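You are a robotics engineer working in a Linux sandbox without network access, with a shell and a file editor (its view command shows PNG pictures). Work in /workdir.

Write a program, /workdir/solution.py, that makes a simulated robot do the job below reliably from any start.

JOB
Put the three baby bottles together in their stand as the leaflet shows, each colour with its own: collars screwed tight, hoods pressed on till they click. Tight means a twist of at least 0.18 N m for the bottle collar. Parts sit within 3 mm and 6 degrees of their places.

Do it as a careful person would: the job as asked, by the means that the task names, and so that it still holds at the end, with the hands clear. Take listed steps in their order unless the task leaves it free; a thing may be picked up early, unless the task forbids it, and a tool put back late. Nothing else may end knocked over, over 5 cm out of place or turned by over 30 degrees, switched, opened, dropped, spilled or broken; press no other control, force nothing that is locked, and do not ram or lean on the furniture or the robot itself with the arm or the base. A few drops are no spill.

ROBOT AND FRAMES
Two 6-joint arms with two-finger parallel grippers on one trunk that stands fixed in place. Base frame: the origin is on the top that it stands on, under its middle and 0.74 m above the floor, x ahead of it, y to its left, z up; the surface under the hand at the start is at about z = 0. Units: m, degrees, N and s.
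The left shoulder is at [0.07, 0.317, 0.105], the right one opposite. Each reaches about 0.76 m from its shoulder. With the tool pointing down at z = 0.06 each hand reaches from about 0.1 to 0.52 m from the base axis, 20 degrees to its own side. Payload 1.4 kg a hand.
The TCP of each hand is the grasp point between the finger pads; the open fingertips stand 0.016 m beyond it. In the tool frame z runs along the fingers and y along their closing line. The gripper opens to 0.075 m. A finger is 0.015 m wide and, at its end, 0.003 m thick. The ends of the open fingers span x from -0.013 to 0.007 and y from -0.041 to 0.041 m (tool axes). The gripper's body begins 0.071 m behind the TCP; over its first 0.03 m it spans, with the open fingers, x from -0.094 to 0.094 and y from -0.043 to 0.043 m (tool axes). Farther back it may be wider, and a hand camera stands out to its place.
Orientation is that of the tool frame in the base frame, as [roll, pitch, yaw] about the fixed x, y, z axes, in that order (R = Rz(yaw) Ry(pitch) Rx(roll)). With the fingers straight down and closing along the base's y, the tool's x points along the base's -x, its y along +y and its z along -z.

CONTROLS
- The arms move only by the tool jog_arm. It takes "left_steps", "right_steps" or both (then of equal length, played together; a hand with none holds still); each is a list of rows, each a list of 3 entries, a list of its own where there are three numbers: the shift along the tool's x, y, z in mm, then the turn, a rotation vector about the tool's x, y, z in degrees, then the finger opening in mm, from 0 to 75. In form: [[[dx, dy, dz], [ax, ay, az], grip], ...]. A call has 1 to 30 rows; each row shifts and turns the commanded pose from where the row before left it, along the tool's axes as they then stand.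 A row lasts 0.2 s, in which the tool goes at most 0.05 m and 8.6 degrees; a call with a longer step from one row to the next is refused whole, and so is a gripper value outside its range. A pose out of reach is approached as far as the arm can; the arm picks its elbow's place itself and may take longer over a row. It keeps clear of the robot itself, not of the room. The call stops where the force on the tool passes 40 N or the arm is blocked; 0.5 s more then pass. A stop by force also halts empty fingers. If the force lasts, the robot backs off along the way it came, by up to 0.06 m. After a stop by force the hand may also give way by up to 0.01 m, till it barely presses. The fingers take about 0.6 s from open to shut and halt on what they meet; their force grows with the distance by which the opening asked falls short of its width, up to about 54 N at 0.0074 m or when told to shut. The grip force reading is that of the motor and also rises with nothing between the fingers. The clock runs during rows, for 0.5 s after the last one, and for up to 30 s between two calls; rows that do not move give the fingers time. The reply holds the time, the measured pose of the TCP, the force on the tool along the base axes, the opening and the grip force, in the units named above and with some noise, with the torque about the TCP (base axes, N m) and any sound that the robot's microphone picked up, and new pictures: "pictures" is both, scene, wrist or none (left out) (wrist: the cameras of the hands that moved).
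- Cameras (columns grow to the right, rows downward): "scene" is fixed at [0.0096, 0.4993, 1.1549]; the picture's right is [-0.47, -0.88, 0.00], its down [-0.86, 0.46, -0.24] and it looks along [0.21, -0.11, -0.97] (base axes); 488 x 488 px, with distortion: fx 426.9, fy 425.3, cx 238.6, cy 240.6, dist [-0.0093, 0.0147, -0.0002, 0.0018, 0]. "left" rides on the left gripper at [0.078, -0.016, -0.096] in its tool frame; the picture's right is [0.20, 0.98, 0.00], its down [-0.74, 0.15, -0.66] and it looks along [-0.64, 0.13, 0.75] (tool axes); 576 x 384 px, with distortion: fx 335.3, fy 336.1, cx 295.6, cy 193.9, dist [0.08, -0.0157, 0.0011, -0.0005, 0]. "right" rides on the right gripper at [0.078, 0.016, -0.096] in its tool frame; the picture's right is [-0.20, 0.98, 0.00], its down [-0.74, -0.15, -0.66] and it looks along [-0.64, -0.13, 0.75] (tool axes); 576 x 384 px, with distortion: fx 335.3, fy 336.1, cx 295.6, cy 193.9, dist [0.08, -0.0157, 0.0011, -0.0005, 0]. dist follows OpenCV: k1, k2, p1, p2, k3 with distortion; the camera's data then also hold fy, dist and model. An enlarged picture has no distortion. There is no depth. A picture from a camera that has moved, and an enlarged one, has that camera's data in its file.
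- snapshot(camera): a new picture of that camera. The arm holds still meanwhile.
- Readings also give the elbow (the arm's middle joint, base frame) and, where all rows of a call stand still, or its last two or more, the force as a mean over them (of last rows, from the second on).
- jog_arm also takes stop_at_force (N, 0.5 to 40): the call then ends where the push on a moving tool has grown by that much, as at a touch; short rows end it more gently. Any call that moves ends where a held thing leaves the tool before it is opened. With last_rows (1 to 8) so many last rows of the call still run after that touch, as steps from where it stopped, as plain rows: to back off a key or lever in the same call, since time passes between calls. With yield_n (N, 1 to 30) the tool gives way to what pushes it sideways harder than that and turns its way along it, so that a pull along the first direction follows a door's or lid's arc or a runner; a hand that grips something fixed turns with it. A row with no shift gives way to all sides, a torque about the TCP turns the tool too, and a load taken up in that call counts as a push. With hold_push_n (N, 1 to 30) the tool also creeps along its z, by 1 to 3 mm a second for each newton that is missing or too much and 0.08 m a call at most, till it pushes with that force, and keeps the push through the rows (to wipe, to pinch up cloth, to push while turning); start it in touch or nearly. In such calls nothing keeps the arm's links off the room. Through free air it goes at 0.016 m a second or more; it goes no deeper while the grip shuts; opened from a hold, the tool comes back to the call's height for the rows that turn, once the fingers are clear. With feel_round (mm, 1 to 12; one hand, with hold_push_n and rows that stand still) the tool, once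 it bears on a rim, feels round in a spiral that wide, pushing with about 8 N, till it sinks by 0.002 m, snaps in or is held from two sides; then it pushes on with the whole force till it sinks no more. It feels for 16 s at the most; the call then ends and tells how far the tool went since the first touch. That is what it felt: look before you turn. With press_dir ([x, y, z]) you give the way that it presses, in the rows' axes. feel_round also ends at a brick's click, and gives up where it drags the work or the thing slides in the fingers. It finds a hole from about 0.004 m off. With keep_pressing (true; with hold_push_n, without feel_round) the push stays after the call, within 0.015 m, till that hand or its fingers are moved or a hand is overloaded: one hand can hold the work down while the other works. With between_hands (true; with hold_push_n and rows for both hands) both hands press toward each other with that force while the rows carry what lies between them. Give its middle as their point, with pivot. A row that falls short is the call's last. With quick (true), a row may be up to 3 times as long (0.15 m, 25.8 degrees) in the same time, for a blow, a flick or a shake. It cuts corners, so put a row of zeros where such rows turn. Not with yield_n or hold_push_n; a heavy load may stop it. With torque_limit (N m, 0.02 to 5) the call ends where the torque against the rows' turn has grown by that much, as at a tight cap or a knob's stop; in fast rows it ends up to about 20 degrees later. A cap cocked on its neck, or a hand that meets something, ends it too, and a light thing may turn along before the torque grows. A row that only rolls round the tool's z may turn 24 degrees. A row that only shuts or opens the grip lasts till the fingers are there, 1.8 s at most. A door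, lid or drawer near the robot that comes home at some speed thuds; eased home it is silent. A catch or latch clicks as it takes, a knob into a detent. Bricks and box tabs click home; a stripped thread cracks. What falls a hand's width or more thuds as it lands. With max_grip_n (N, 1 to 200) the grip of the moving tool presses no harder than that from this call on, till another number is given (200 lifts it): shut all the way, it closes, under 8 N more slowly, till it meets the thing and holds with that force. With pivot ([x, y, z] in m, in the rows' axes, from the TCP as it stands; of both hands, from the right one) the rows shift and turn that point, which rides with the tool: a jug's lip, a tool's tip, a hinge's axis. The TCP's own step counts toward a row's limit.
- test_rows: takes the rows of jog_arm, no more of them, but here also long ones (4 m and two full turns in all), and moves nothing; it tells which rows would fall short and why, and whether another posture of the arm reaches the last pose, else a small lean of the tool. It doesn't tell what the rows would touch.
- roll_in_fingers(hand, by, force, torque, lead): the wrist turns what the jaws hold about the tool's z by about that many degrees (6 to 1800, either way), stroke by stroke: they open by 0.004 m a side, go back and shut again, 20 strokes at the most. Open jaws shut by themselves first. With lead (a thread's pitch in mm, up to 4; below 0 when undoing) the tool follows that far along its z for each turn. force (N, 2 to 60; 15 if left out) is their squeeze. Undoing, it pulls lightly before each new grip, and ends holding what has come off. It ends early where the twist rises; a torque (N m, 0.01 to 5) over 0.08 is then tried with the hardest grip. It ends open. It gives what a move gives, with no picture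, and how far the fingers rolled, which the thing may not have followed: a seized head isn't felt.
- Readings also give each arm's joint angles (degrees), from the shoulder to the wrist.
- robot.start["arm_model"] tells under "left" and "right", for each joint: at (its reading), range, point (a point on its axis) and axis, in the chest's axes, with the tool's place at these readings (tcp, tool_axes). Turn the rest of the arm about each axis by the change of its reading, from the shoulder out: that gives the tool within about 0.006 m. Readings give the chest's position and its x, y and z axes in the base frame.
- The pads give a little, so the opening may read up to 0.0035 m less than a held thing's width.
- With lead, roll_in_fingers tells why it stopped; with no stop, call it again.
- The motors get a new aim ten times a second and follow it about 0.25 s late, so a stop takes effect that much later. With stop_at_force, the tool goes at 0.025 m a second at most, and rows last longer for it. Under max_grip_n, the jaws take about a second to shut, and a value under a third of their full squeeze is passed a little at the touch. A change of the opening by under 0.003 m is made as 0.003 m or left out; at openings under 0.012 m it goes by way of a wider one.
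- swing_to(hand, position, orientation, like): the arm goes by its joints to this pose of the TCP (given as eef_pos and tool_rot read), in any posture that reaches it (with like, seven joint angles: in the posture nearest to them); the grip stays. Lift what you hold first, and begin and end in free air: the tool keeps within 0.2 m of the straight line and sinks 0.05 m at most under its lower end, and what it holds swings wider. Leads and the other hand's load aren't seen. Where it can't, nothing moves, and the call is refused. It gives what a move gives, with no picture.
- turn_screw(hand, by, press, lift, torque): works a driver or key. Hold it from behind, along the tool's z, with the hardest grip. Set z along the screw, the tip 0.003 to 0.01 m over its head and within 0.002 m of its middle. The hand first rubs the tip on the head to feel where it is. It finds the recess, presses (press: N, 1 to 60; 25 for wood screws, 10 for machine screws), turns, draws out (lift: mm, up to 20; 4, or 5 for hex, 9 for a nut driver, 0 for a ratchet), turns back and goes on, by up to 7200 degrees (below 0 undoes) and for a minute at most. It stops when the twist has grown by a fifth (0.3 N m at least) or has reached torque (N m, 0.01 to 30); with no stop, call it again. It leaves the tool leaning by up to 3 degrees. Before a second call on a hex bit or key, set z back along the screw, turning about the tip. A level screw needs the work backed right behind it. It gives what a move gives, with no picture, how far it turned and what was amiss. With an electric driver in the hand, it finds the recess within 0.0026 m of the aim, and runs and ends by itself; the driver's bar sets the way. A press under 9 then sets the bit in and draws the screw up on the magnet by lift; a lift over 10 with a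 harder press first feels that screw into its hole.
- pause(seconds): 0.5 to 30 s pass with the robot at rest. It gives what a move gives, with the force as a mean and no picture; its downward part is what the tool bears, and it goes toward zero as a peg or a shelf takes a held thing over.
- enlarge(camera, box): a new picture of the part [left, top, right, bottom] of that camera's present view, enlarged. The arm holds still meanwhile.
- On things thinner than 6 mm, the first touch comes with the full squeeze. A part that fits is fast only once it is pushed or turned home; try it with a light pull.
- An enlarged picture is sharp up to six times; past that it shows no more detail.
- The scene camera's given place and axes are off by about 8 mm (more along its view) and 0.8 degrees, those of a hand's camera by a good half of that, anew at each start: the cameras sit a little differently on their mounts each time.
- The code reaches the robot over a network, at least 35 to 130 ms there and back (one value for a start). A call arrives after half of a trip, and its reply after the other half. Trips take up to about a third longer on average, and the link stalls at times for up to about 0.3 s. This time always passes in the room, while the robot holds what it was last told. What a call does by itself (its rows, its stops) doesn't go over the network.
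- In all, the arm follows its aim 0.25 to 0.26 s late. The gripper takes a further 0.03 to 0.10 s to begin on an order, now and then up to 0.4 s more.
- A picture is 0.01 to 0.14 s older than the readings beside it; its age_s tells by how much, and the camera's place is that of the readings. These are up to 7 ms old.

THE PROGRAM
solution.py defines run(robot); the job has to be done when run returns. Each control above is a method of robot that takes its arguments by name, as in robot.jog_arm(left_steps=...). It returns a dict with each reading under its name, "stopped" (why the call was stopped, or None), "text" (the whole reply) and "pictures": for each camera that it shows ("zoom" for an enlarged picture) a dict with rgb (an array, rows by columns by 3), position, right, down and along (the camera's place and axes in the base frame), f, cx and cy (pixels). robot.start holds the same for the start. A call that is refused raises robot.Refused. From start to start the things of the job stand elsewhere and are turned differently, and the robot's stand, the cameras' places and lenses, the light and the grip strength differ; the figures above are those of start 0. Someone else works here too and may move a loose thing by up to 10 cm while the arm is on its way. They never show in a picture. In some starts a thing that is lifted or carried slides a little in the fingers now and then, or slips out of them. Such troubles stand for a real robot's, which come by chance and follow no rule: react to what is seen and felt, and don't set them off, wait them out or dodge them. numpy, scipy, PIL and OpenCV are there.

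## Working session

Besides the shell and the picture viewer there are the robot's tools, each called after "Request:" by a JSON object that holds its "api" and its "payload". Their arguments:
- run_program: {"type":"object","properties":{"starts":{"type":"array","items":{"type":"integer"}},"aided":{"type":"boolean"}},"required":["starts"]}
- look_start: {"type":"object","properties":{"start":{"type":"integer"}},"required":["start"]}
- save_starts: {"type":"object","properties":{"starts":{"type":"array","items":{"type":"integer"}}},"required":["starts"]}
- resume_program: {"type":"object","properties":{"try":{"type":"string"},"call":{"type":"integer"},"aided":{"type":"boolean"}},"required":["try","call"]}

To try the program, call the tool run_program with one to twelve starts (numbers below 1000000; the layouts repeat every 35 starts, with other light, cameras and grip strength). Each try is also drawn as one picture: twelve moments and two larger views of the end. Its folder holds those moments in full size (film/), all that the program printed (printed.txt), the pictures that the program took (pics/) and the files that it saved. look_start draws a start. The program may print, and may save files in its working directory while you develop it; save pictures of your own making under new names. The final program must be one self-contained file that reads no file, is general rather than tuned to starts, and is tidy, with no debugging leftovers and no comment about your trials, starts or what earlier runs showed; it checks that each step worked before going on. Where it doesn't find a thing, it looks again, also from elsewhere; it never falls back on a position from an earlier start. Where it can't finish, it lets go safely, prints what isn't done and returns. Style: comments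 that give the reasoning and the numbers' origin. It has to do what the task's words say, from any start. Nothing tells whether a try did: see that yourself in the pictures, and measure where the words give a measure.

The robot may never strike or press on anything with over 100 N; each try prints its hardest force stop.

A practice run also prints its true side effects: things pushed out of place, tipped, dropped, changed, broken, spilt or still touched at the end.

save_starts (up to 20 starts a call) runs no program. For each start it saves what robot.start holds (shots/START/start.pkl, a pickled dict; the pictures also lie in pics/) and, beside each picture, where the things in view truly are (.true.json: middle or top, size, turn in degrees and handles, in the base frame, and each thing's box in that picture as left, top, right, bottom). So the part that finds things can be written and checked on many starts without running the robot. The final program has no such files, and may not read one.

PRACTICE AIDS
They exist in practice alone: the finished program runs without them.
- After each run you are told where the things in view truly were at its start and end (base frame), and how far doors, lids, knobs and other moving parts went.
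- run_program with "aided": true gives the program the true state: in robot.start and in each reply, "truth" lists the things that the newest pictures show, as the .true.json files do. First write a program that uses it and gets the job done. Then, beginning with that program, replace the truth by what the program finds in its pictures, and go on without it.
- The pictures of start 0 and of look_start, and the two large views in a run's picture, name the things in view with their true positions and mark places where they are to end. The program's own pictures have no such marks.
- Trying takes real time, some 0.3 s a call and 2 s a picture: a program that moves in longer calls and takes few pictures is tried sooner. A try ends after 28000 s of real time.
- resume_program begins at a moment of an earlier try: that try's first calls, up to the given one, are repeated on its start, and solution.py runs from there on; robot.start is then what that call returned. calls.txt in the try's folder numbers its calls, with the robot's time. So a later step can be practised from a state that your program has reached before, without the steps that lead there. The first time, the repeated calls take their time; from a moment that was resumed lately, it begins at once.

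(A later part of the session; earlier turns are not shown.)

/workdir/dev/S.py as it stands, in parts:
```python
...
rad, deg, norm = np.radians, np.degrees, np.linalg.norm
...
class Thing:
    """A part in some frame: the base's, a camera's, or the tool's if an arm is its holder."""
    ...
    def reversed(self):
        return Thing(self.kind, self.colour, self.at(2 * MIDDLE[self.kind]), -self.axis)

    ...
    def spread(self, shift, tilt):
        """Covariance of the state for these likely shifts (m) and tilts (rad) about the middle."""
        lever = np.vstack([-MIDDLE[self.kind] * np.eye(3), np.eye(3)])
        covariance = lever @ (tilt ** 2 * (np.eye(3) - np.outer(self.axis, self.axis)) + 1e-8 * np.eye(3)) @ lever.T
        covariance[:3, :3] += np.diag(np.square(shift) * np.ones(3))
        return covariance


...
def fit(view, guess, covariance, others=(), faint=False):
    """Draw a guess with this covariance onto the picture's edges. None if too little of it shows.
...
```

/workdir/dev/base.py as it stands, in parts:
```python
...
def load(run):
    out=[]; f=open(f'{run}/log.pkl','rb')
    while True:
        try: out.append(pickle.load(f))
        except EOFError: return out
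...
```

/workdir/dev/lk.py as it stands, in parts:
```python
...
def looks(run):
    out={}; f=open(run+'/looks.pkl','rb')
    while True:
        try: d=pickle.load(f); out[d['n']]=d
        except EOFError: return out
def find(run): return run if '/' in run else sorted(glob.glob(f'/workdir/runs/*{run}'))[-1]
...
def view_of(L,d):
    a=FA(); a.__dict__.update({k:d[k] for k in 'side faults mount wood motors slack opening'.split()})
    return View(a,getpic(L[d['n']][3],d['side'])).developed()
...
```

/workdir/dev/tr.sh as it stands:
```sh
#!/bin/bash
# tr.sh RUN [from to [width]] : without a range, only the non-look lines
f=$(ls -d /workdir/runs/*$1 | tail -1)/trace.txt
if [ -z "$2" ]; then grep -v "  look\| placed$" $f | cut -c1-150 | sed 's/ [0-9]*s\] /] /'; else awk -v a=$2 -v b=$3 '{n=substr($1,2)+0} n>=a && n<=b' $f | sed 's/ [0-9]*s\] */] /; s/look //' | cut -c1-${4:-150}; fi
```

View /workdir/v/a.png

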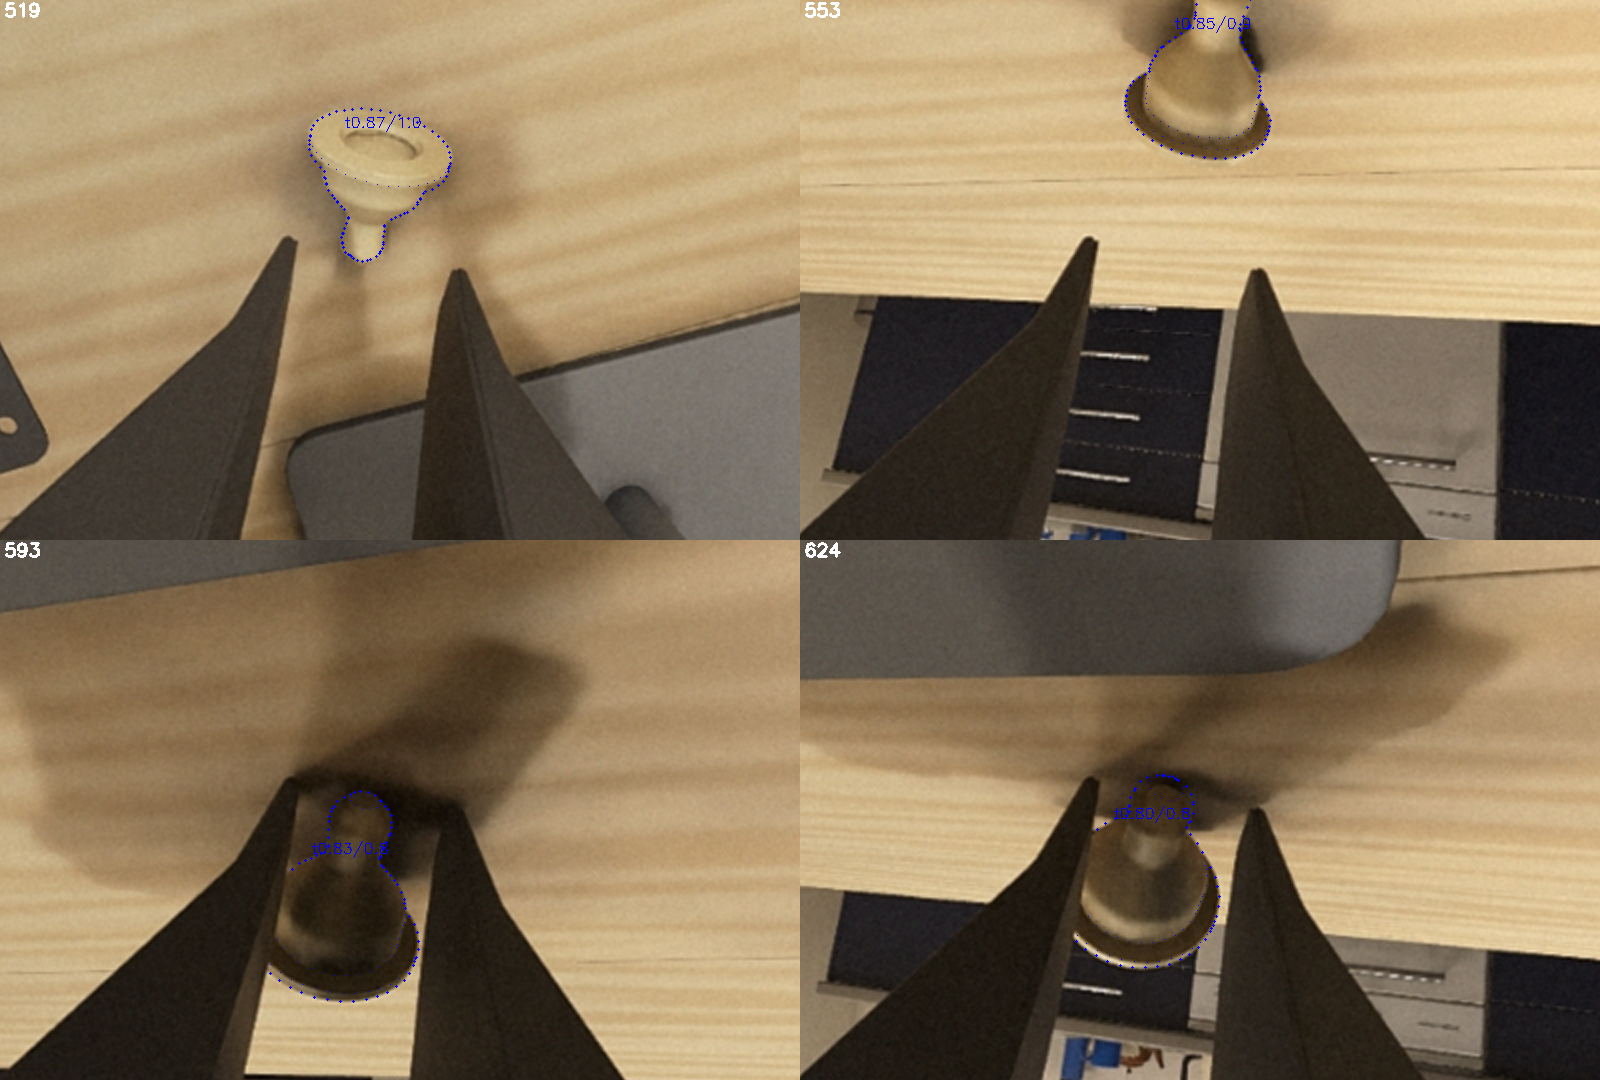

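```bash
cd /workdir; dev/tr.sh 027_start16 630 800 170 | sed 's/ [gpy][rbc][0-9]*\/[0-9]*[?!]*//g; s/ b[vt][0-9]*\/[0-9]*[?!]*//g'; dev/tr.sh 027_start16 801 1035 170 | grep  "trouble\|grip\|gh\|hood" | sed 's/ [gpy][rbc][0-9]*\/[0-9]*[?!]*//g; s/ b[vt][0-9]*\/[0-9]*[?!]*//g' | cut -c1-140
```

```text
[631] turn F [-4.  -0.3 -0.5] T [ 0.07  0.02 -0.05] STOP 
[634] r  screw e(-1.9,-1.5,-1.0) t1/0
[636] yellow collar tight
[638] r  inspect<find gh85/10 ph91/7
[638] grip green hood [ 0.47 -0.38  0.03] axis [0.02 0.   1.  ] right lean 25 h 28 q [-10.  20. 102.  34.   0.   0.] 0.1s
[640] r  check<pick gh88/6 e(-3.8,-0.1,-1.7) t1/0
[643] r  check<pick gh0/10!
[645] trouble: the grip on the green hood failed at 0 mm
[651] r  inspect<find ph85/10 yh85/10 gh1/5!
[651] grip pink hood [ 0.32 -0.47  0.03] axis [ 0.01 -0.27  0.96] right lean 25 h 28 q [-36.  12. 110.  52.   7.  51.] 0.2s
[653] r  check<pick ph83/8 e(-3.6,0.1,1.1) t16/16 yh92/3
[656] r  check<pick ph85/10 e(-3.6,0.1,1.1) t16/16
[661] r  watch<pick ph*83/9 e(-2.2,0.4,2.1) t16/16 yh88/4
[661] put pink hood lean 25 open 0.0515 q [ 37.  -9. 107.  57.  -1.  -2.]
[663] r  watch<line_up ph*88/8 e(-0.4,-0.8,1.3) t1/2 e(-2.1,-1.0,2.3) t1/0
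[665] r  watch<line_up ph*85/8 e(-0.4,-0.7,1.9) t0/1 e(-2.2,-1.0,2.3) t1/0
[667] r  watch<line_up ph*79/9 e(-1.1,-0.3,1.8) t0/1 e(-2.2,-0.9,2.2) t1/0
[668] let_go off [1.76 1.52 0.32] F [-0.7 -0.3  8.7] 
[671] r  sits<accept ph73/7 e(-2.2,-0.8,1.1) t2/0
[671] sits True [ 0.19 -0.26  1.76] tilt 2.2
[671] pink hood placed
[673] r  inspect<find yh91/10
[673] grip yellow hood [ 0.2  -0.44  0.03] axis [-0.22  0.01  0.98] right lean 25 h 28 q [-44. -22. 141.  55.  16.  99.] 0.1s
[675] r  check<pick yh84/8 e(-3.6,-0.5,3.6) t13/14
[678] r  check<pick yh82/10 e(-3.6,-0.5,3.6) t13/14
[682] r  watch<pick yh*83/9 e(-1.9,-0.5,3.5) t12/13
[682] put yellow hood lean 26 open 0.0515 q [28. 28. 64. 63.  0.  3.]
[684] r  watch<line_up yh*85/9 e(0.1,-1.1,-0.5) t1/1 e(-1.9,-1.2,-0.8) t1/0
[686] r  watch<line_up yh*81/9 e(-0.9,-0.8,-1.6) t1/2 e(-2.0,-1.1,-0.9) t1/0
[688] r  watch<line_up yh*79/9 e(-0.3,-0.7,-0.7) t0/1 e(-2.0,-1.1,-0.9) t1/0
[691] r  watch<line_up yh*73/9 e(-1.8,-0.4,-1.2) t1/2 e(-2.0,-1.0,-1.0) t1/0
[695] r  watch<line_up yh*78/9 e(-0.9,-0.9,-1.1) t0/2 e(-2.0,-1.0,-0.9) t1/0
[699] r  watch<line_up yh*79/9 e(-0.8,-1.2,-1.3) t0/1 e(-2.0,-1.1,-0.9) t1/0
[701] let_go off [1.09 0.43 1.05] F [-1.6  0.4  2.9] stopped in row 3 (right hand): the force on the to
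[704] r  sits<accept yh72/6 e(-1.4,-1.1,-2.0) t2/0
[704] sits True [-0.04 -1.07  1.76] tilt 2.2
[704] yellow hood placed
[706] r  inspect<find gh0/10! -green hood
[708] r  find +green hood[ 0.4  -0.34  0.03]
[710] r  inspect<find ph86/3 yh72/6 e(-1.4,-0.4,-2.2) t1/0 gh88/10
[710] grip green hood [ 0.4  -0.34  0.03] axis [0.02 0.01 1.  ] right lean 25 h 28 q [ -6.   4. 121.  31.   0.  -1.] 0.1s
[712] r  check<pick gh89/7 e(-4.2,-0.4,-0.5) t2/0
[715] r  check<pick gh86/10 e(-4.1,-0.4,-0.5) t1/0
[720] r  watch<pick gh*87/8 e(-3.1,-0.3,0.6) t1/0
[720] put green hood lean 25 open 0.0511 q [31.  9. 89. 58. -4. -8.]
[721] trouble: the right arm was stopped in row 5 (right hand): the held thing left the tool; the commanded pose is now the measured one
[726] r  find e(-2.3,-0.3,0.4) t1/0 ph82/3 +green hood[ 0.51 -0.24  0.03]
[728] r  inspect<find yh85/4 gh97/10
[728] grip green hood [ 0.5  -0.24  0.03] axis [ 0.27 -0.96  0.02] right lean 55 h 28 q [ -9.  51.  65.  71. -34.  60.] 0.1s
[730] r  check<pick gh93/10 e(-4.4,-1.1,-2.2) t89/89
[733] r  check<pick gh90/10 e(-4.2,-0.9,-2.6) t89/89
[737] trouble: the right arm was stopped in row 7 (right hand): the held thing left the tool; the commanded pose is now the measured one
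[741] r  find e(-2.2,-0.3,0.4) t1/0 +green hood[ 0.55 -0.29  0.03]
[743] r  inspect<find gh87/10
[743] grip green hood [ 0.55 -0.29  0.03] axis [ 0.34 -0.05  0.94] right lean 35 h 28 q [ 0. 46. 61. 58. -3.  0.] 0.1s
[745] r  check<pick gh84/6 e(-2.2,-0.5,1.5) t22/163
[748] r  check<pick gh65/10 e(-2.0,-0.4,1.0) t23/163
[754] r  watch<pick gh*85/8 e(2.5,-1.7,-1.3) t25/163
[754] put green hood lean 37 open 0.0511 q [41.  4. 97. 52. 26. 37.]
[756] r  watch<line_up gh*77/8 e(2.5,-1.4,3.2) t1/173 yh91/5
[758] r  watch<line_up gh*78/8 e(1.6,-1.5,3.0) t0/172 e(-2.2,-0.3,0.4) t1/0 yh95/4
[761] r  watch<line_up gh*27/9! e(-0.6,-1.5,-11.9) t5/170 e(-2.2,-0.3,0.4) t1/0 yh98/3
[762] r  watch<line_up gh*24/8! e(-0.7,-0.6,-11.0) t5/170 e(-2.2,-0.3,0.4) t1/0 yh99/3
[766] r  watch<line_up gh*23/9! e(-3.0,-0.5,-16.3) t2/164 e(-1.2,-1.2,0.3) t1/0
[767] r  watch<line_up gh*23/8! e(-2.9,-0.6,-16.2) t2/164 e(-1.2,-1.2,0.3) t1/0
[771] r  watch<line_up gh*24/9! e(-2.8,-0.3,-16.1) t2/163 e(-2.2,-0.2,0.3) t1/0
[772] r  watch<line_up gh*22/8! e(-2.7,-0.4,-16.0) t2/163 e(-2.2,-0.2,0.3) t1/0
[776] r  watch<line_up gh*24/9! e(-2.6,0.1,-16.9) t2/164 e(-1.2,-0.2,0.3) t1/0
[777] r  watch<line_up gh*24/8! e(-2.6,0.1,-16.8) t2/164 e(-1.2,-0.2,0.3) t1/0
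[782] let_go off [10.46  4.31  0.32] F [ 0.9  0.1 10.5] 
[785] r  sits<accept yh37/6? gh12/6! e(-34.4,-9.2,-12.3) t0/108
[787] r  inspect<sits e(-1.6,-0.4,0.3) t1/0 ph76/3 yh16/4? gh8/6! e(-34.4,-9.2,-12.3) t0/108
[789] r  inspect<sits e(-1.7,-0.4,0.3) t1/0 yh71/10 gh16/10! -green hood
[789] sits False [ 0.32 -0.41  0.02] tilt 0.0
[789] trouble: the green hood does not sit in its place
[792] r  find e(-2.0,-0.4,0.3) t1/0 ph70/3 yh77/10
[794] r  find ph82/10 yh0/8!
[796] r  find e(-2.0,-0.4,0.3) t1/0 ph88/10
[798] r  find e(-2.0,-0.4,0.3) t1/0 ph67/7 yh67/9
[800] r  find e(-2.0,-0.4,0.3) t1/0 yh32/3?
[854] trouble: no green hood found
[916] trouble: no green hood found
[941] r  find +green hood[ 0.36 -0.2   0.02]
[943] r  inspect<find ph70/10 yh83/9 e(-2.8,-1.4,0.3) t1/0 gh88/10
[943] grip green hood [ 0.36 -0.2   0.02] axis [-0.02 -0.   -1.  ] right lean 140 h 28 q [ -7.   4. 144.  19. -37. 113.] 0.7s
[945] r  check<pick gh89/10 e(-3.5,-0.3,-0.2) t179/180
[949] r  check<pick gh86/10 e(-3.4,-0.2,-0.6) t179/180
[955] r  watch<pick gh*93/10 e(-3.6,0.6,0.2) t177/179
[955] set_down green hood
[957] r  watch<set_down gh*93/10 e(-2.9,-0.2,1.1) t89/89
[963] r  set_down gh86/4 e(-3.7,1.0,2.0) t90/90
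[966] l  inspect<find gh89/10 e(-3.6,0.5,1.7) t91/90
[966] grip green hood [0.3  0.15 0.03] axis [ 0.7   0.71 -0.01] left lean 55 h 28 q [ -8.  31. 103.  70.  28. -48.] 0.1s
[968] l  check<pick gh90/10 e(-3.8,0.4,1.6) t91/90
[971] l  check<pick gh91/10 e(-3.8,0.3,1.6) t91/90
[976] l  watch<pick gh*92/9 e(-2.9,0.2,2.0) t90/90
[976] put green hood lean 55 open 0.0511 q [-44.  20.  88.  23.  29.  23.]
[978] l  watch<line_up gh*89/9 e(-0.2,0.6,-0.1) t1/1 yh87/3
[980] l  watch<line_up gh*88/9 e(-0.9,0.8,-0.7) t1/2 ph92/3 yh69/4
[982] l  watch<line_up gh*85/9 e(-2.1,0.3,-0.1) t0/1 ph84/5 yh92/7 e(-2.8,-1.4,0.2) t1/0
[986] l  watch<line_up gh*86/9 e(-1.9,0.1,-0.0) t0/1 ph85/5 yh92/7 e(-2.8,-1.4,0.2) t1/0
[991] l  sits<accept ph88/3 yh75/4 gh90/5 e(-1.3,-0.8,-0.8) t1/0
[994] r  inspect<sits ph68/5 yh84/10 gh80/10 e(-1.3,-0.9,-0.9) t1/0 e(-1.8,-0.2,0.2) t1/0
[994] green hood placed
[996] r  press yh83/8 gh76/7 e(-1.4,-0.8,-1.1) t1/0
[1007] green hood clicked
[1009] r  press ph74/7 yh87/3 gh87/8 e(-2.2,-0.1,0.6) t1/0
[1020] pink hood clicked
[1034] yellow hood clicked
```

```bash
cd /workdir; grep -h "watch.*\*[0-9]*/[0-9]*!" runs/02[67]*/trace.txt | wc -l; grep -H "watch.*\*[0-9]*/[0-9]*!" runs/02[67]*/trace.txt | sed 's/runs.//; s/.trace.txt//' | cut -c1-110 | grep -v 027_start16; python3 - <<'E'
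import sys; sys.path.insert(0,'/workdir/dev')
from lk import *
L=load(find('027_start16')); last=None
for n,name,k,d in L[780:945]:
    for t in d.get('truth',[]):
        if 'hood' in t['name'] and t['tilt']>20:
            x=(tuple(t['centre']),t['tilt'])
            print(n,x if x!=last else '',end=' '); last=x
E
python3 dev/lk.py 027_start16 741 743 745 748 754 789 -n 3 -c 60,0,520,300; sed -n '/^def identify/,$p' src/20_sight.py
```

```text
14
026_start13:[492 938s]   look l  watch<pick bt*43/10! e(-1.8,-4.7,9.8) t111/112 gh86/10 ph95/3 pc86/10 yc87/4 
026_start13:[493 938s]   look l  watch<pick bt*50/9! e(-1.8,-4.7,9.7) t111/112 gh86/10 ph94/3 pc86/10 yc87/4 g
026_start13:[495 946s]   look l  watch<set_down bt*32/9! e(0.9,1.9,8.6) t113/112
027_start13:[505 923s]   look l  watch<pick bt*39/9! e(1.7,9.8,0.8) t97/97
027_start14:[334 584s]   look r  watch<line_up bt*48/8! e(-6.7,-4.8,1.5) t1/2 yr89/4 bv93/3 e(-2.7,-1.1,0.2) t
780 ((0.391, -0.098, 0.18), 163) 781 ((0.398, -0.096, 0.177), 147) 782 ((0.401, -0.097, 0.174), 136) 783 ((0.415, -0.092, 0.162), 108) 784 ((0.416, -0.092, 0.162), 108) 785  786  787  788  789  790  791  792  793  794  795  796  797  798  799  800  801  802  803  804  805  806  807  808  809  810  811  812  813  814  815  816  817  818  819  820  821  822  823  824  825  826  827  828  829  830  831  832  833  834  835  836  837  838  839  840  841  842  843  844  845  846  847  848  849  850  851  852  853  854  855  856  857  858  859  860  861  862  863  864  865  866  867  868  869  870  871  872  873  874  875  876  877  878  879  880  881  882  883  884  885  886  887  888  889  890  891  892  893  894  895  896  897  898  899  900  901  902  903  904  905  906  907  908  909  910  911  912  913  914  915  916  917  918  919  920  921  922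  923  924  925  926  927  928  929  930  931  932  933  934  935  936  937  938  939  940 ((0.36, -0.198, 0.024), 180) 941  942  943  944  def identify(view, patch, centre, colour, known, dropped):
    """The sighting that best accounts for a coloured patch, if any does."""
    (p, R), sightings = view.pose(), []
    ray = R @ view.ray(centre)
    spot = p - ray * p[2] / min(ray[2], -1e-3)
    for kind in KINDS[colour] if norm(spot - p) < .6 and -.1 < spot[0] < .8 else ():
        guesses = []
        for axis in resting_axes(kind, (colour, kind) in dropped):
            thing = Thing(kind, colour, np.zeros(3), axis)
            thing.place[2] = BOARD / 2 - thing.lowest()[2]
            thing.place += p + ray * (thing.middle()[2] - p[2]) / ray[2] - thing.middle()
            thing = thing.within(p, R)
            guesses.append((overlap(view, thing, patch, centre) + .1 * (axis[2] > .99), thing))
        for common, thing in sorted(guesses, key=lambda guess: -guess[0])[:4]:
            sighting = common > .35 and fit(view, thing, thing.spread(np.array([.003, .003, .012]), rad(8)), known)
            if sighting and sighting.share > .6:
                sightings.append((sighting.score * np.sqrt(overlap(view, sighting.thing, patch)), sighting))
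    merit, sighting = max(sightings, key=lambda pair: pair[0], default=(0, None))
    return sighting if merit > GOOD else None


def discover(view, known, wanted, dropped):
    """Sightings of parts in the coloured patches that the known things do not account for."""
    found = []
    for colour in sorted({colour for colour, _ in wanted}):
        # A teat's patch is ragged, and streaks in the wood are as pale as it, though narrow.
        smooth, narrow, levels = (2.5, 7, (.55, .28)) if colour == "beige" else (1, 2, (.5,))
        like = blur(view.likeness[colour], smooth) * ~view.fingers
        for level in levels:
            for thing in known + [sighting.thing for sighting in found]:
                if thing.colour == colour:
                    grid, covered = silhouette(view, thing)
                    for x, y in grid[covered]:
                        cv2.circle(like, (round(x), round(y)), int(grid[0, 1, 0] - grid[0, 0, 0]) + 3, 0, -1)
            patches = cv2.morphologyEx(np.uint8(like > level), cv2.MORPH_OPEN, np.ones((narrow, narrow)))
            _, labels, boxes, centres = cv2.connectedComponentsWithStats(patches)
            sightings = [identify(view, np.float32(labels == i), centres[i], colour, known, dropped)
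                         for i in np.nonzero(boxes[:, cv2.CC_STAT_AREA] > 150)[0] if i]
            found += [sighting for sighting in sightings if sighting and (colour, sighting.thing.kind) in wanted]
    return found


def mount_misfit(views):
    """The fingers are the one dark thing that stays put in all of an arm's pictures. Returns a
    function of the faults: how far (px) their modelled outline lies from that dark patch's."""
    view = views[0]
    grey = np.percentile([v.rgb.mean(2) for v in views], 70, axis=0).astype(np.float32)
    low, high = cv2.erode(grey, np.ones((7, 7))), cv2.dilate(grey, np.ones((7, 7)))
    dark = np.uint8(np.where(high > 1.7 * low, 2 * grey < low + high, grey < .55 * np.median(grey[:100])))
    dark = cv2.morphologyEx(dark, cv2.MORPH_CLOSE, np.ones((5, 5)))
    outside = blur(cv2.distanceTransform(1 - dark, cv2.DIST_L2, 0) - cv2.distanceTransform(dark, cv2.DIST_L2, 0), 1)
    z = np.r_[16, 16, np.arange(14, -40, -4)]
    x0, x1, y0, y1 = (np.interp(-z, -FINGER[:, 0], FINGER[:, i]) for i in (1, 2, 3, 4))
    ridges = np.r_[np.c_[x0, y0, z], np.c_[x1, y1, z]] / 1000 + [0, view.opening / 2, 0]
    ridges = np.r_[ridges, ridges * [1, -1, 1]]

    def misfit(faults):
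        place, axes = view.arm.camera(faults)
        pixels = view.pixel((ridges - place) @ axes)
        return map_coordinates(outside, pixels.T[::-1], order=1, mode="nearest") * ramp(GRIPPER_ROW - pixels[:, 1], 0, 20)

    return misfit
```

View /workdir/v/a.png

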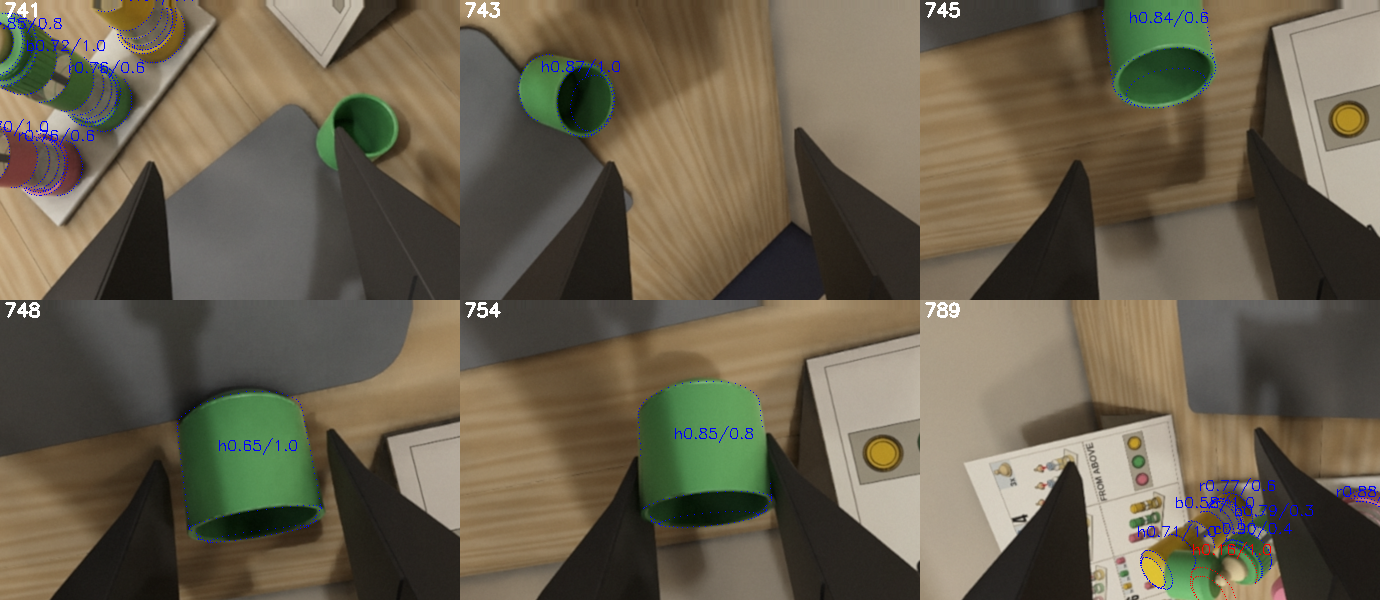

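```bash
cd /workdir; sed -n '1,/^def identify/p' src/20_sight.py
```

```text
# ------------------------------------------------------------------------------ pictures
# Colours are told by their tint, log(R/G) and log(B/G), taken against that of the wooden top, so
# that neither the light nor a camera's cast matters. Of the tint's two parts, `cold` runs from
# pink to green and `deep` from blue over grey and wood to yellow.

GRIPPER_ROW = 335                                   # from this row on the hand sees its own body


def tint(rgb):
    light = np.log(rgb + 4)
    return light[..., [0, 2]] - light[..., 1:2]


def blur(image, width):
    return cv2.GaussianBlur(image.astype(np.float32), (0, 0), width)


def sample(image, at):
    at = at.astype(np.float32)
    return cv2.remap(image, at[..., 0], at[..., 1], cv2.INTER_LINEAR, borderMode=cv2.BORDER_REPLICATE)


def wood_tint(views):
    """The commonest of the brownish tints."""
    pixels = np.concatenate([blur(view.rgb, 1.5)[::3, ::3].reshape(-1, 3) for view in views])
    counts, reds, blues = np.histogram2d(*tint(pixels[pixels[:, 1] > 50]).T, 120, [[0, .6], [-.8, -.2]])
    i, j = np.unravel_index(blur(counts, 4).argmax(), counts.shape)
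    return np.float32([reds[i] + .0025, blues[j] + .0025])


def undistorted(picture):
    """The picture as a plain pinhole camera would take it, and which of its pixels are real."""
    lens = np.array([[picture["f"], 0, picture["cx"]], [0, picture["fy"], picture["cy"]], [0, 0, 1]])
    plain = lens.copy()
    plain[1, 1] = picture["f"]
    maps = cv2.initUndistortRectifyMap(lens, np.array(picture["dist"], float), None, plain,
                                       picture["rgb"].shape[1::-1], cv2.CV_32FC1)
    real = cv2.remap(np.ones(maps[0].shape, np.uint8), *maps, cv2.INTER_NEAREST)
    real[GRIPPER_ROW:] = 0
    return (cv2.remap(picture["rgb"], *maps, cv2.INTER_CUBIC, borderMode=cv2.BORDER_REPLICATE),
            cv2.erode(real, np.ones((7, 7)), borderValue=0))


class View:
    """A hand camera's picture, with the arm's readings at that moment."""

    def __init__(self, arm, picture):
        self.arm, self.motors, self.slack, self.opening = arm, arm.motors, arm.slack.copy(), arm.opening
        self.f, self.centre = picture["f"], np.array([picture["cx"], picture["cy"]])
        self.rgb, self.real = undistorted(picture)

    def developed(self):
        """A copy that also tells how much each pixel looks like each of the parts' colours."""
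        view = copy(self)
        view.develop()
        return view

    def develop(self):
        self.image = blur(self.rgb, .7)
        red, blue = np.moveaxis(tint(self.image) - self.arm.wood, -1, 0)
        self.cold, self.deep = cold, deep = -.87 * red - .48 * blue, .48 * red - .87 * blue
        self.fingers = self.finger_mask()
        lit = ramp(self.image.max(2), 18, 35)
        # A teat is only 0.02 to 0.05 colder than the wood and the boards, so their level is taken locally.
        smooth, level = blur(cold, 1.8), np.zeros((96, 144), np.float32)
        small, usable = smooth[::4, ::4], ((self.image[..., 1] > 50) & ~self.fingers)[::4, ::4]
        for band in (.03, .02, .012, .012):
            plain = usable & (small - level < band) & (level - small < .02 + band / 3)
            level = blur(small * plain, 8) / (blur(plain, 8) + 1e-3)
        above = smooth - cv2.resize(level, cold.shape[::-1])
        self.likeness = {name: (lit * like).astype(np.float32) for name, like in {
            "green": ramp(cold - .6 * np.maximum(deep, 0), .1, .45) * ramp(deep, -.6, -.45),
            "pink": ramp(-cold, .08, .32),
            "yellow": ramp(deep, .2, .6) * ramp(cold, .03, .15),
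            "blue": ramp(-deep, .38, .58) * ramp(cold, 0, .05) * ramp(-cold, -.45, -.3),
            "beige": ramp(above, .005, .024) * ramp(-above, -.14, -.09) * ramp(deep, -.24, -.14)
            * ramp(-deep, -.4, -.28)}.items()}

    def finger_mask(self):
        place, axes = self.arm.camera()
        mask = np.zeros_like(self.real)
        for flip in ([1, 1, 1], [1, -1, 1]):
            for piece in FINGER_PIECES:
                corners = self.pixel(((piece.points + [0, self.opening / 2, 0]) * flip - place) @ axes)
                cv2.fillConvexPoly(mask, cv2.convexHull(corners.round().astype(np.int32)), 1)
        return cv2.dilate(mask, np.ones((7, 7))) >= self.real

    def pose(self, faults=None):
        """The camera's true place and axes, for one set of faults or a stack of them."""
        arm = self.arm
        faults = arm.faults if faults is None else faults
        p, R = forward(arm.foot(faults), self.motors + joint_error(self.motors, self.slack, faults))
        place, axes = arm.camera(faults)
        return p + apply(R, place), R @ axes

    def pixel(self, points):
        return points[..., :2] / np.maximum(points[..., 2:], .01) * self.f + self.centre

    def ray(self, pixels):
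        return np.concatenate([(pixels - self.centre) / self.f, np.ones(pixels.shape[:-1] + (1,))], -1)

    def covers(self, pixels):
        return sample(self.real, pixels[None])[0] > 0

    def hidden(self, points):
        place, axes = self.arm.camera()
        return behind_fingers(place, points @ axes.T + place, self.opening)


# ------------------------------------------------------------------------------ fitting a part to a picture
# Here things are given in the camera's frame. A part's edges are of three sorts: its RIM against
# the background, a CREASE between two of its faces, and a printed LINE.

RIM, CREASE, LINE = range(3)
GOOD = .5                                           # share of edges that must match; true fits get 0.7 to 1
Edges = namedtuple("Edges", "points pixels normals lengths sorts share")
Sighting = namedtuple("Sighting", "thing covariance score share")


def cast(thing, rays, outlines=OUTLINE):
    """Depth at which each ray meets the part's skin from outside (inf if not), and which piece of it."""
    inward = np.linalg.inv(thing.axes())
    (ox, oy, oz), (dx, dy, dz) = -inward @ thing.place, inward @ rays.T
    outline = np.array(outlines[thing.kind])[..., None] / 1000
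    (r0, h0), (r1, h1) = outline[:-1].swapaxes(0, 1), outline[1:].swapaxes(0, 1)
    h1 = np.where(h0 == h1, h0 + 1e-5, h1)          # a flat face is a very blunt cone
    slope = (r1 - r0) / (h1 - h0)
    apex = r0 + slope * (oz - h0)
    a, b = dx * dx + dy * dy - (slope * dz) ** 2, ox * dx + oy * dy - apex * slope * dz
    with np.errstate(all="ignore"):
        t = (-b - np.sign(h1 - h0) * np.sqrt(b * b - a * (ox * ox + oy * oy - apex * apex))) / a
        h = oz + t * dz
        t = np.where(((h - h0) * (h - h1) <= 0) & (t > 0), t, np.inf)
    return t.min(0), t.argmin(0)


def edges_of(view, thing, others):
    """Points on the edges that the part shows, past the fingers and the other things."""
    axes = thing.axes()
    eye, outline = np.linalg.solve(axes, -thing.place), np.array(OUTLINE[thing.kind]) / 1000
    printed = np.array(PRINTED.get(thing.kind, [])).reshape(-1, 2) / 1000
    points, strokes = [], []                        # each point stands for a short stroke of its edge
    for r, h in [*np.unique(outline[outline[:, 0] > 0], axis=0), *printed]:
        count = int(r / .0005) + 6
        x, y = np.cos(np.arange(count) * 2 * np.pi / count), np.sin(np.arange(count) * 2 * np.pi / count)
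        if thing.kind == "bottle":                  # its far side is too pale through the plastic
            x, y = np.array([x, y])[:, x * eye[0] + y * eye[1] > r]
        points.append(np.c_[r * x, r * y, h + 0 * x])
        strokes.append(np.c_[-y, x, 0 * x] * 2 * np.pi * r / count)
    sorts = np.concatenate([np.full(len(p), LINE if i >= len(points) - len(printed) else RIM) for i, p in enumerate(points)])
    for (r0, h0), (r1, h1) in zip(outline, outline[1:]):
        grazing = (r0 + (r1 - r0) / (h1 - h0 + 1e-9) * (eye[2] - h0)) / (np.hypot(*eye[:2]) + 1e-9)
        count = int(np.hypot(r1 - r0, h1 - h0) / .0025) + 1
        for side in (1, -1) if abs(grazing) < 1 else ():
            out = about(2, np.arctan2(eye[1], eye[0]) + side * np.arccos(grazing))[:, 0]
            stroke = ((r1 - r0) * out + (h1 - h0) * UP) / count
            points.append(r0 * out + h0 * UP + (np.arange(count)[:, None] + .5) * stroke)
            strokes.append(np.tile(stroke, (count, 1)))
    points, strokes = thing.place + np.concatenate(points) @ axes.T, np.concatenate(strokes) @ axes.T
    sorts = np.r_[sorts, np.full(len(points) - len(sorts), RIM)]
    if not len(points):
        return Edges(*[np.zeros(0)] * 5, 0)
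    pixels = view.pixel(points)
    along = view.pixel(points + strokes / 2) - view.pixel(points - strokes / 2)
    lengths, normals, depth = norm(along, axis=1), unit(along[:, ::-1] * [1, -1]), points[:, 2]

    # A ray just on either side of each point tells what sort of edge it lies on, if any.
    aside = normals * np.maximum(.3, .00012 * view.f / depth)[:, None]
    reach, piece = (x.reshape(2, -1) for x in cast(thing, view.ray(np.r_[pixels - aside, pixels + aside])))
    hit, faces = np.isfinite(reach), unit(np.diff(outline, axis=0))
    normals[hit[1] & ~hit[0]] *= -1
    front = reach.min(0) > depth - .004
    rim = (hit[0] != hit[1]) & front & (sorts == RIM)
    crease = hit.all(0) & front & (reach.min(0) < depth + .004) & (sorts == RIM)
    crease &= ((faces[piece[0]] * faces[piece[1]]).sum(1) < .8) | (reach.max(0) > depth + .01)
    sorts[crease] = CREASE
    whole = lengths[rim].sum() + 1e-9
    if thing.kind == "bottle":                      # end on, hardly anything of it shows
        whole /= max(ramp(np.hypot(*unit(eye - MIDDLE["bottle"] * UP)[:2]), .2, .5), .01)
    keep = (rim | crease | (sorts == LINE) & ~hit.any(0)) & view.covers(pixels) & (depth > .02)
    keep[keep] = ~view.hidden(points[keep])
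    for other in others:
        if keep.any() and angle_between(unit(other.middle()), unit(thing.middle())) < (
                .075 / norm(other.middle()) + .065 / norm(thing.middle())):
            at = np.nonzero(keep)[0]
            beyond = cast(other, view.ray(pixels[at] + 3 * normals[at]))[0]
            keep[at] = cast(other, view.ray(pixels[at] - 2 * normals[at]), COVER)[0] > depth[at] - .002
            if other.colour == thing.colour:
                sorts[at[np.isfinite(beyond) & (sorts[at] == RIM)]] = CREASE
    return Edges(points[keep], pixels[keep], normals[keep], lengths[keep], sorts[keep], lengths[rim & keep].sum() / whole)


def edge_evidence(view, edges, colour, span, faint):
    """Along each edge point's normal: where the picture has edges, and how well they suit."""
    steps = np.arange(-span - 3, span + 3.1, .5)
    across, sorts = edges.normals[:, None, ::-1] * [1, -1], edges.sorts[:, None]
    at = edges.pixels[:, None] + steps[:, None] * edges.normals[:, None]

    def profile(image):
        return (sample(image, at - 1.5 * across) + sample(image, at) + sample(image, at + 1.5 * across)) / 3

    rgb, like = profile(view.image), profile(view.likeness[colour])
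    change = norm(rgb[:, 7:-5] - rgb[:, 5:-7], axis=2)
    contrast = change / (rgb[:, 6:-6].mean(2) + 25)
    inside, outside = like[:, 1:-11], like[:, 11:-1]
    # A teat's edge against wood has a third of the contrast of the coloured parts' edges.
    sharp = np.minimum(contrast / (.06 if colour == "beige" else .18), 1) * .8 + .2 * np.minimum(2 * contrast, 1)
    suits = np.where(sorts == RIM, np.maximum(inside - outside, np.maximum(.1 * inside, .45 * faint)) * sharp,
                     .6 * np.maximum(np.minimum(inside, outside), .6 * faint) * np.minimum(contrast / .2, 1))
    if (sorts == LINE).any():
        ink = profile(.6 * view.deep + .4 * view.cold if colour == "yellow" else view.cold) * (-1 if colour == "pink" else 1)
        ridge = ink[:, 6:-6] - np.maximum(ink[:, 1:-11], ink[:, 11:-1])
        suits, change = np.where(sorts == LINE, .8 * ramp(ridge, .01, .08), suits), np.where(sorts == LINE, ink[:, 6:-6], change)
    before, here, after = change[:, :-2], change[:, 1:-1], change[:, 2:]
    between = .25 * np.clip((before - after) / np.minimum(before - 2 * here + after, -1e-9), -1, 1)
    return steps[7:-7] + between, suits[:, 1:-1] * ((here >= after) & (here > before))


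def edge_rates(view, edges, thing):
    """How far each edge point moves along its normal per change of the thing's state."""
    points, normals = edges.points, edges.normals
    pull = np.c_[normals, -(normals * points[:, :2]).sum(1) / points[:, 2]] * view.f / points[:, 2:]
    return np.c_[pull, np.cross(np.cross(points - thing.place, pull), thing.axis)]


def best_shift(view, edges, colour, reach, faint):
    """The shift in the picture that puts the most of the part's colour just inside its rim."""
    rim = np.nonzero(edges.sorts == RIM)[0][::2]
    step = max(1.5, reach / 12)
    grid = np.stack(np.meshgrid(*2 * [np.arange(-12, 13) * step]), -1).reshape(-1, 1, 2)
    grid = grid[norm(grid[:, 0], axis=1) <= reach]

    def sides(image, wide):
        return [sample(image, edges.pixels[rim] + grid + way * wide * edges.normals[rim]) for way in (-1, 1)]

    gain = sum(np.subtract(*sides(view.likeness[colour], wide)) for wide in (1 + step / 2, 2 + 1.5 * step))
    if faint:
        inside, outside = sides(view.image, .5 + step / 2)
        gain += 2 * ramp(norm(inside - outside, axis=2) / (inside.mean(2) + 25), .03, .15)
    return grid[np.argmax(gain @ edges.lengths[rim] * (1 - .3 * (norm(grid[:, 0], axis=1) / reach) ** 2)), 0]


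def fit(view, guess, covariance, others=(), faint=False):
    """Draw a guess with this covariance onto the picture's edges. None if too little of it shows.
    For a part whose tint is `faint`, any edge counts for something."""
    thing = guess.carried(np.zeros(3), np.eye(3))
    scale = view.f / max(thing.middle()[2], .03)
    belief = np.linalg.inv(4 * covariance + guess.spread(.003, rad(4)))
    for stage, span in enumerate((0, 7, 5, 3.5, 2.5)):
        edges = edges_of(view, thing, others)
        if (edges.sorts == RIM).sum() < 8:
            return None
        rates = edge_rates(view, edges, thing)
        if stage == 0:
            doubt = np.sqrt(np.einsum("ij,jk,ik->i", rates, covariance, rates)[edges.sorts == RIM].mean())
            thing.place += np.r_[best_shift(view, edges, thing.colour, np.clip(3 * doubt, 4, 50), faint) / scale, 0]
            continue
        span *= max(1, scale / 1800)
        offsets, suits = edge_evidence(view, edges, thing.colour, round(span), faint)
        change = np.zeros(6)
        # Each point is drawn to the edges near it, and "near" narrows from round to round.
        for near in span * np.array([.6, .4, .3, .22]):
            off = offsets - (rates @ change)[:, None]
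            pulls = suits * np.exp(-.5 * (off / near) ** 2)
            total = pulls.sum(1) + .15
            weights = np.minimum(edges.lengths, 4) / 12 / total / near ** 2      # one independent value in 12 px
            information = rates.T @ (rates * (weights * pulls.sum(1))[:, None]) + belief
            change = np.linalg.solve(information, rates.T @ (weights * (pulls * offsets).sum(1))
                                     + belief @ (guess.state() - thing.state()))
        thing.nudge(change)
    matched = (np.minimum(2 * suits, 1) * (abs(off) < 1 + .0003 * scale)).max(1)
    counts = edges.lengths * np.array([1, .15, .3])[edges.sorts]
    # The outlines and the lens are good to about 0.2 mm across the view and 0.6 % along it;
    # the width of squeezed rubber tells little of its distance.
    floor = thing.spread(.0002 + .25 / scale, rad(.8))
    floor[:3, :3] += np.outer(thing.middle(), thing.middle()) * (.006 + .03 * thing.dent.any()) ** 2
    floor[3:, 3:] += np.outer(thing.axis, thing.axis)
    return Sighting(thing, np.linalg.inv(information) + floor, matched @ counts / counts.sum(), edges.share)


def silhouette(view, thing, step=2):
    """A grid of pixels round the part, and which of them it covers."""
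    middle = thing.middle()
    reach = {"vent": .068, "teat": .033}.get(thing.kind, .042) * view.f * norm(middle) / middle[2] ** 2
    ticks = np.arange(-reach, reach, max(step, reach / 22))
    grid = view.pixel(middle) + np.stack(np.meshgrid(ticks, ticks), -1)
    return grid, np.isfinite(cast(thing, view.ray(grid.reshape(-1, 2)))[0]).reshape(grid.shape[:2])


def tilted(tilt, count):
    """Axes at this tilt (degrees), spread evenly all round."""
    return list(about(2, 2 * np.pi * np.arange(count) / count) @ about(1, rad(tilt)) @ UP)


def resting_axes(kind, dropped):
    """The ways in which a part may lie about: upright, with one side up on a board's edge, on its
    side, or on its head."""
    axes = [UP] + tilted(18, 6 * (kind in ("teat", "collar", "hood")))
    if kind in ("bottle", "vent") or dropped and kind != "ring":
        axes += tilted(LYING.get(kind, 90), 16)
    return axes + [-UP] * (dropped and kind in ("vent", "collar", "hood"))


def overlap(view, thing, patch, centre=None):
    """Common share of a patch and a part's silhouette; given the patch's centre, the part is
    first moved onto it."""
    grid, covered = silhouette(view, thing)
    size, area = covered.sum() * (grid[0, 1, 0] - grid[0, 0, 0]) ** 2, patch.sum()
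    if not .35 * size < area < 2.5 * size:
        return 0
    if centre is not None:
        shift = centre - grid[covered].mean(0)
        grid, thing.place = grid + shift, thing.place + np.r_[shift * thing.middle()[2] / view.f, 0]
    common = sample(patch, grid)[covered].mean() * size
    return common / (size + area - common)


def identify(view, patch, centre, colour, known, dropped):
```

```bash
cd /workdir; cat > /tmp/f.py <<'E'
import sys; sys.path.insert(0,'/workdir/dev')
from lk import *
def go(run,ns,kind,col=None):
    run=find(run); L=load(run); K=looks(run)
    for n in ns:
        if n not in K: continue
        d=K[n]; v=None; out=[]
        for r in d['rec']:
            if r['fit'] and r['fit'][0]==kind and col in(None,r['fit'][1]) and r['share']>.5 and not r['seated']:
                v=v or view_of(L,d); t=Thing(*r['fit']); o=[Thing(*x) for x in r['others']]; tw=t.reversed()
                s=fit(v,tw,tw.spread(np.array([.002,.002,.005]),rad(4)),o)
                out.append(f"{r['score']:.2f}/{s.score if s else 0:.2f}")
        if out: print(n,*out,end=' | ')
    print()
go('027_start16',range(720,760),'hood','green'); go('027_start16',range(941,985),'hood','green'); go('027_start16',range(100,700,3),'hood'); go('027_start16',range(100,500,3),'collar')
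E
python3 /tmp/f.py
```

```text
720 0.87/0.69 | 728 0.97/0.83 | 730 0.93/0.82 | 733 0.90/0.77 | 743 0.87/0.89 | 745 0.84/0.90 | 748 0.65/0.87 | 754 0.85/0.72 | 756 0.77/0.72 | 758 0.78/0.70 | 
943 0.88/0.80 | 945 0.89/0.88 | 949 0.86/0.85 | 955 0.93/0.86 | 957 0.93/0.88 | 966 0.89/0.88 | 968 0.90/0.74 | 971 0.91/0.78 | 976 0.92/0.77 | 978 0.89/0.71 | 980 0.88/0.73 | 982 0.85/0.59 | 
103 0.83/0.80 | 151 0.97/0.87 | 202 0.94/0.83 | 229 0.87/0.66 0.85/0.76 | 241 0.87/0.77 0.84/0.76 | 292 0.87/0.83 | 298 0.86/0.82 | 313 0.84/0.77 0.95/0.84 | 316 0.86/0.79 0.95/0.79 | 319 0.84/0.78 0.94/0.75 | 325 0.85/0.79 0.85/0.80 0.95/0.85 | 340 0.90/0.80 | 346 0.91/0.83 | 376 0.85/0.82 | 640 0.88/0.84 | 643 0.00/0.00 | 661 0.83/0.66 | 667 0.79/0.68 | 673 0.91/0.86 | 682 0.83/0.52 | 688 0.79/0.42 | 691 0.73/0.37 | 
130 0.86/0.61 | 151 0.93/0.72 | 154 0.93/0.77 | 202 0.78/0.65 | 229 0.96/0.84 0.76/0.59 | 241 0.95/0.82 0.83/0.53 | 292 0.94/0.83 0.80/0.65 | 298 0.91/0.73 0.79/0.69 | 313 0.91/0.76 0.80/0.71 | 316 0.92/0.78 0.74/0.67 | 319 0.93/0.81 0.77/0.64 | 325 0.94/0.79 0.87/0.73 0.84/0.68 | 370 0.79/0.65 | 376 0.80/0.63 | 388 0.88/0.66 | 394 0.87/0.69 | 403 0.85/0.55 | 406 0.85/0.66 | 412 0.84/0.55 | 415 0.82/0.50 | 418 0.83/0.57 | 
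```

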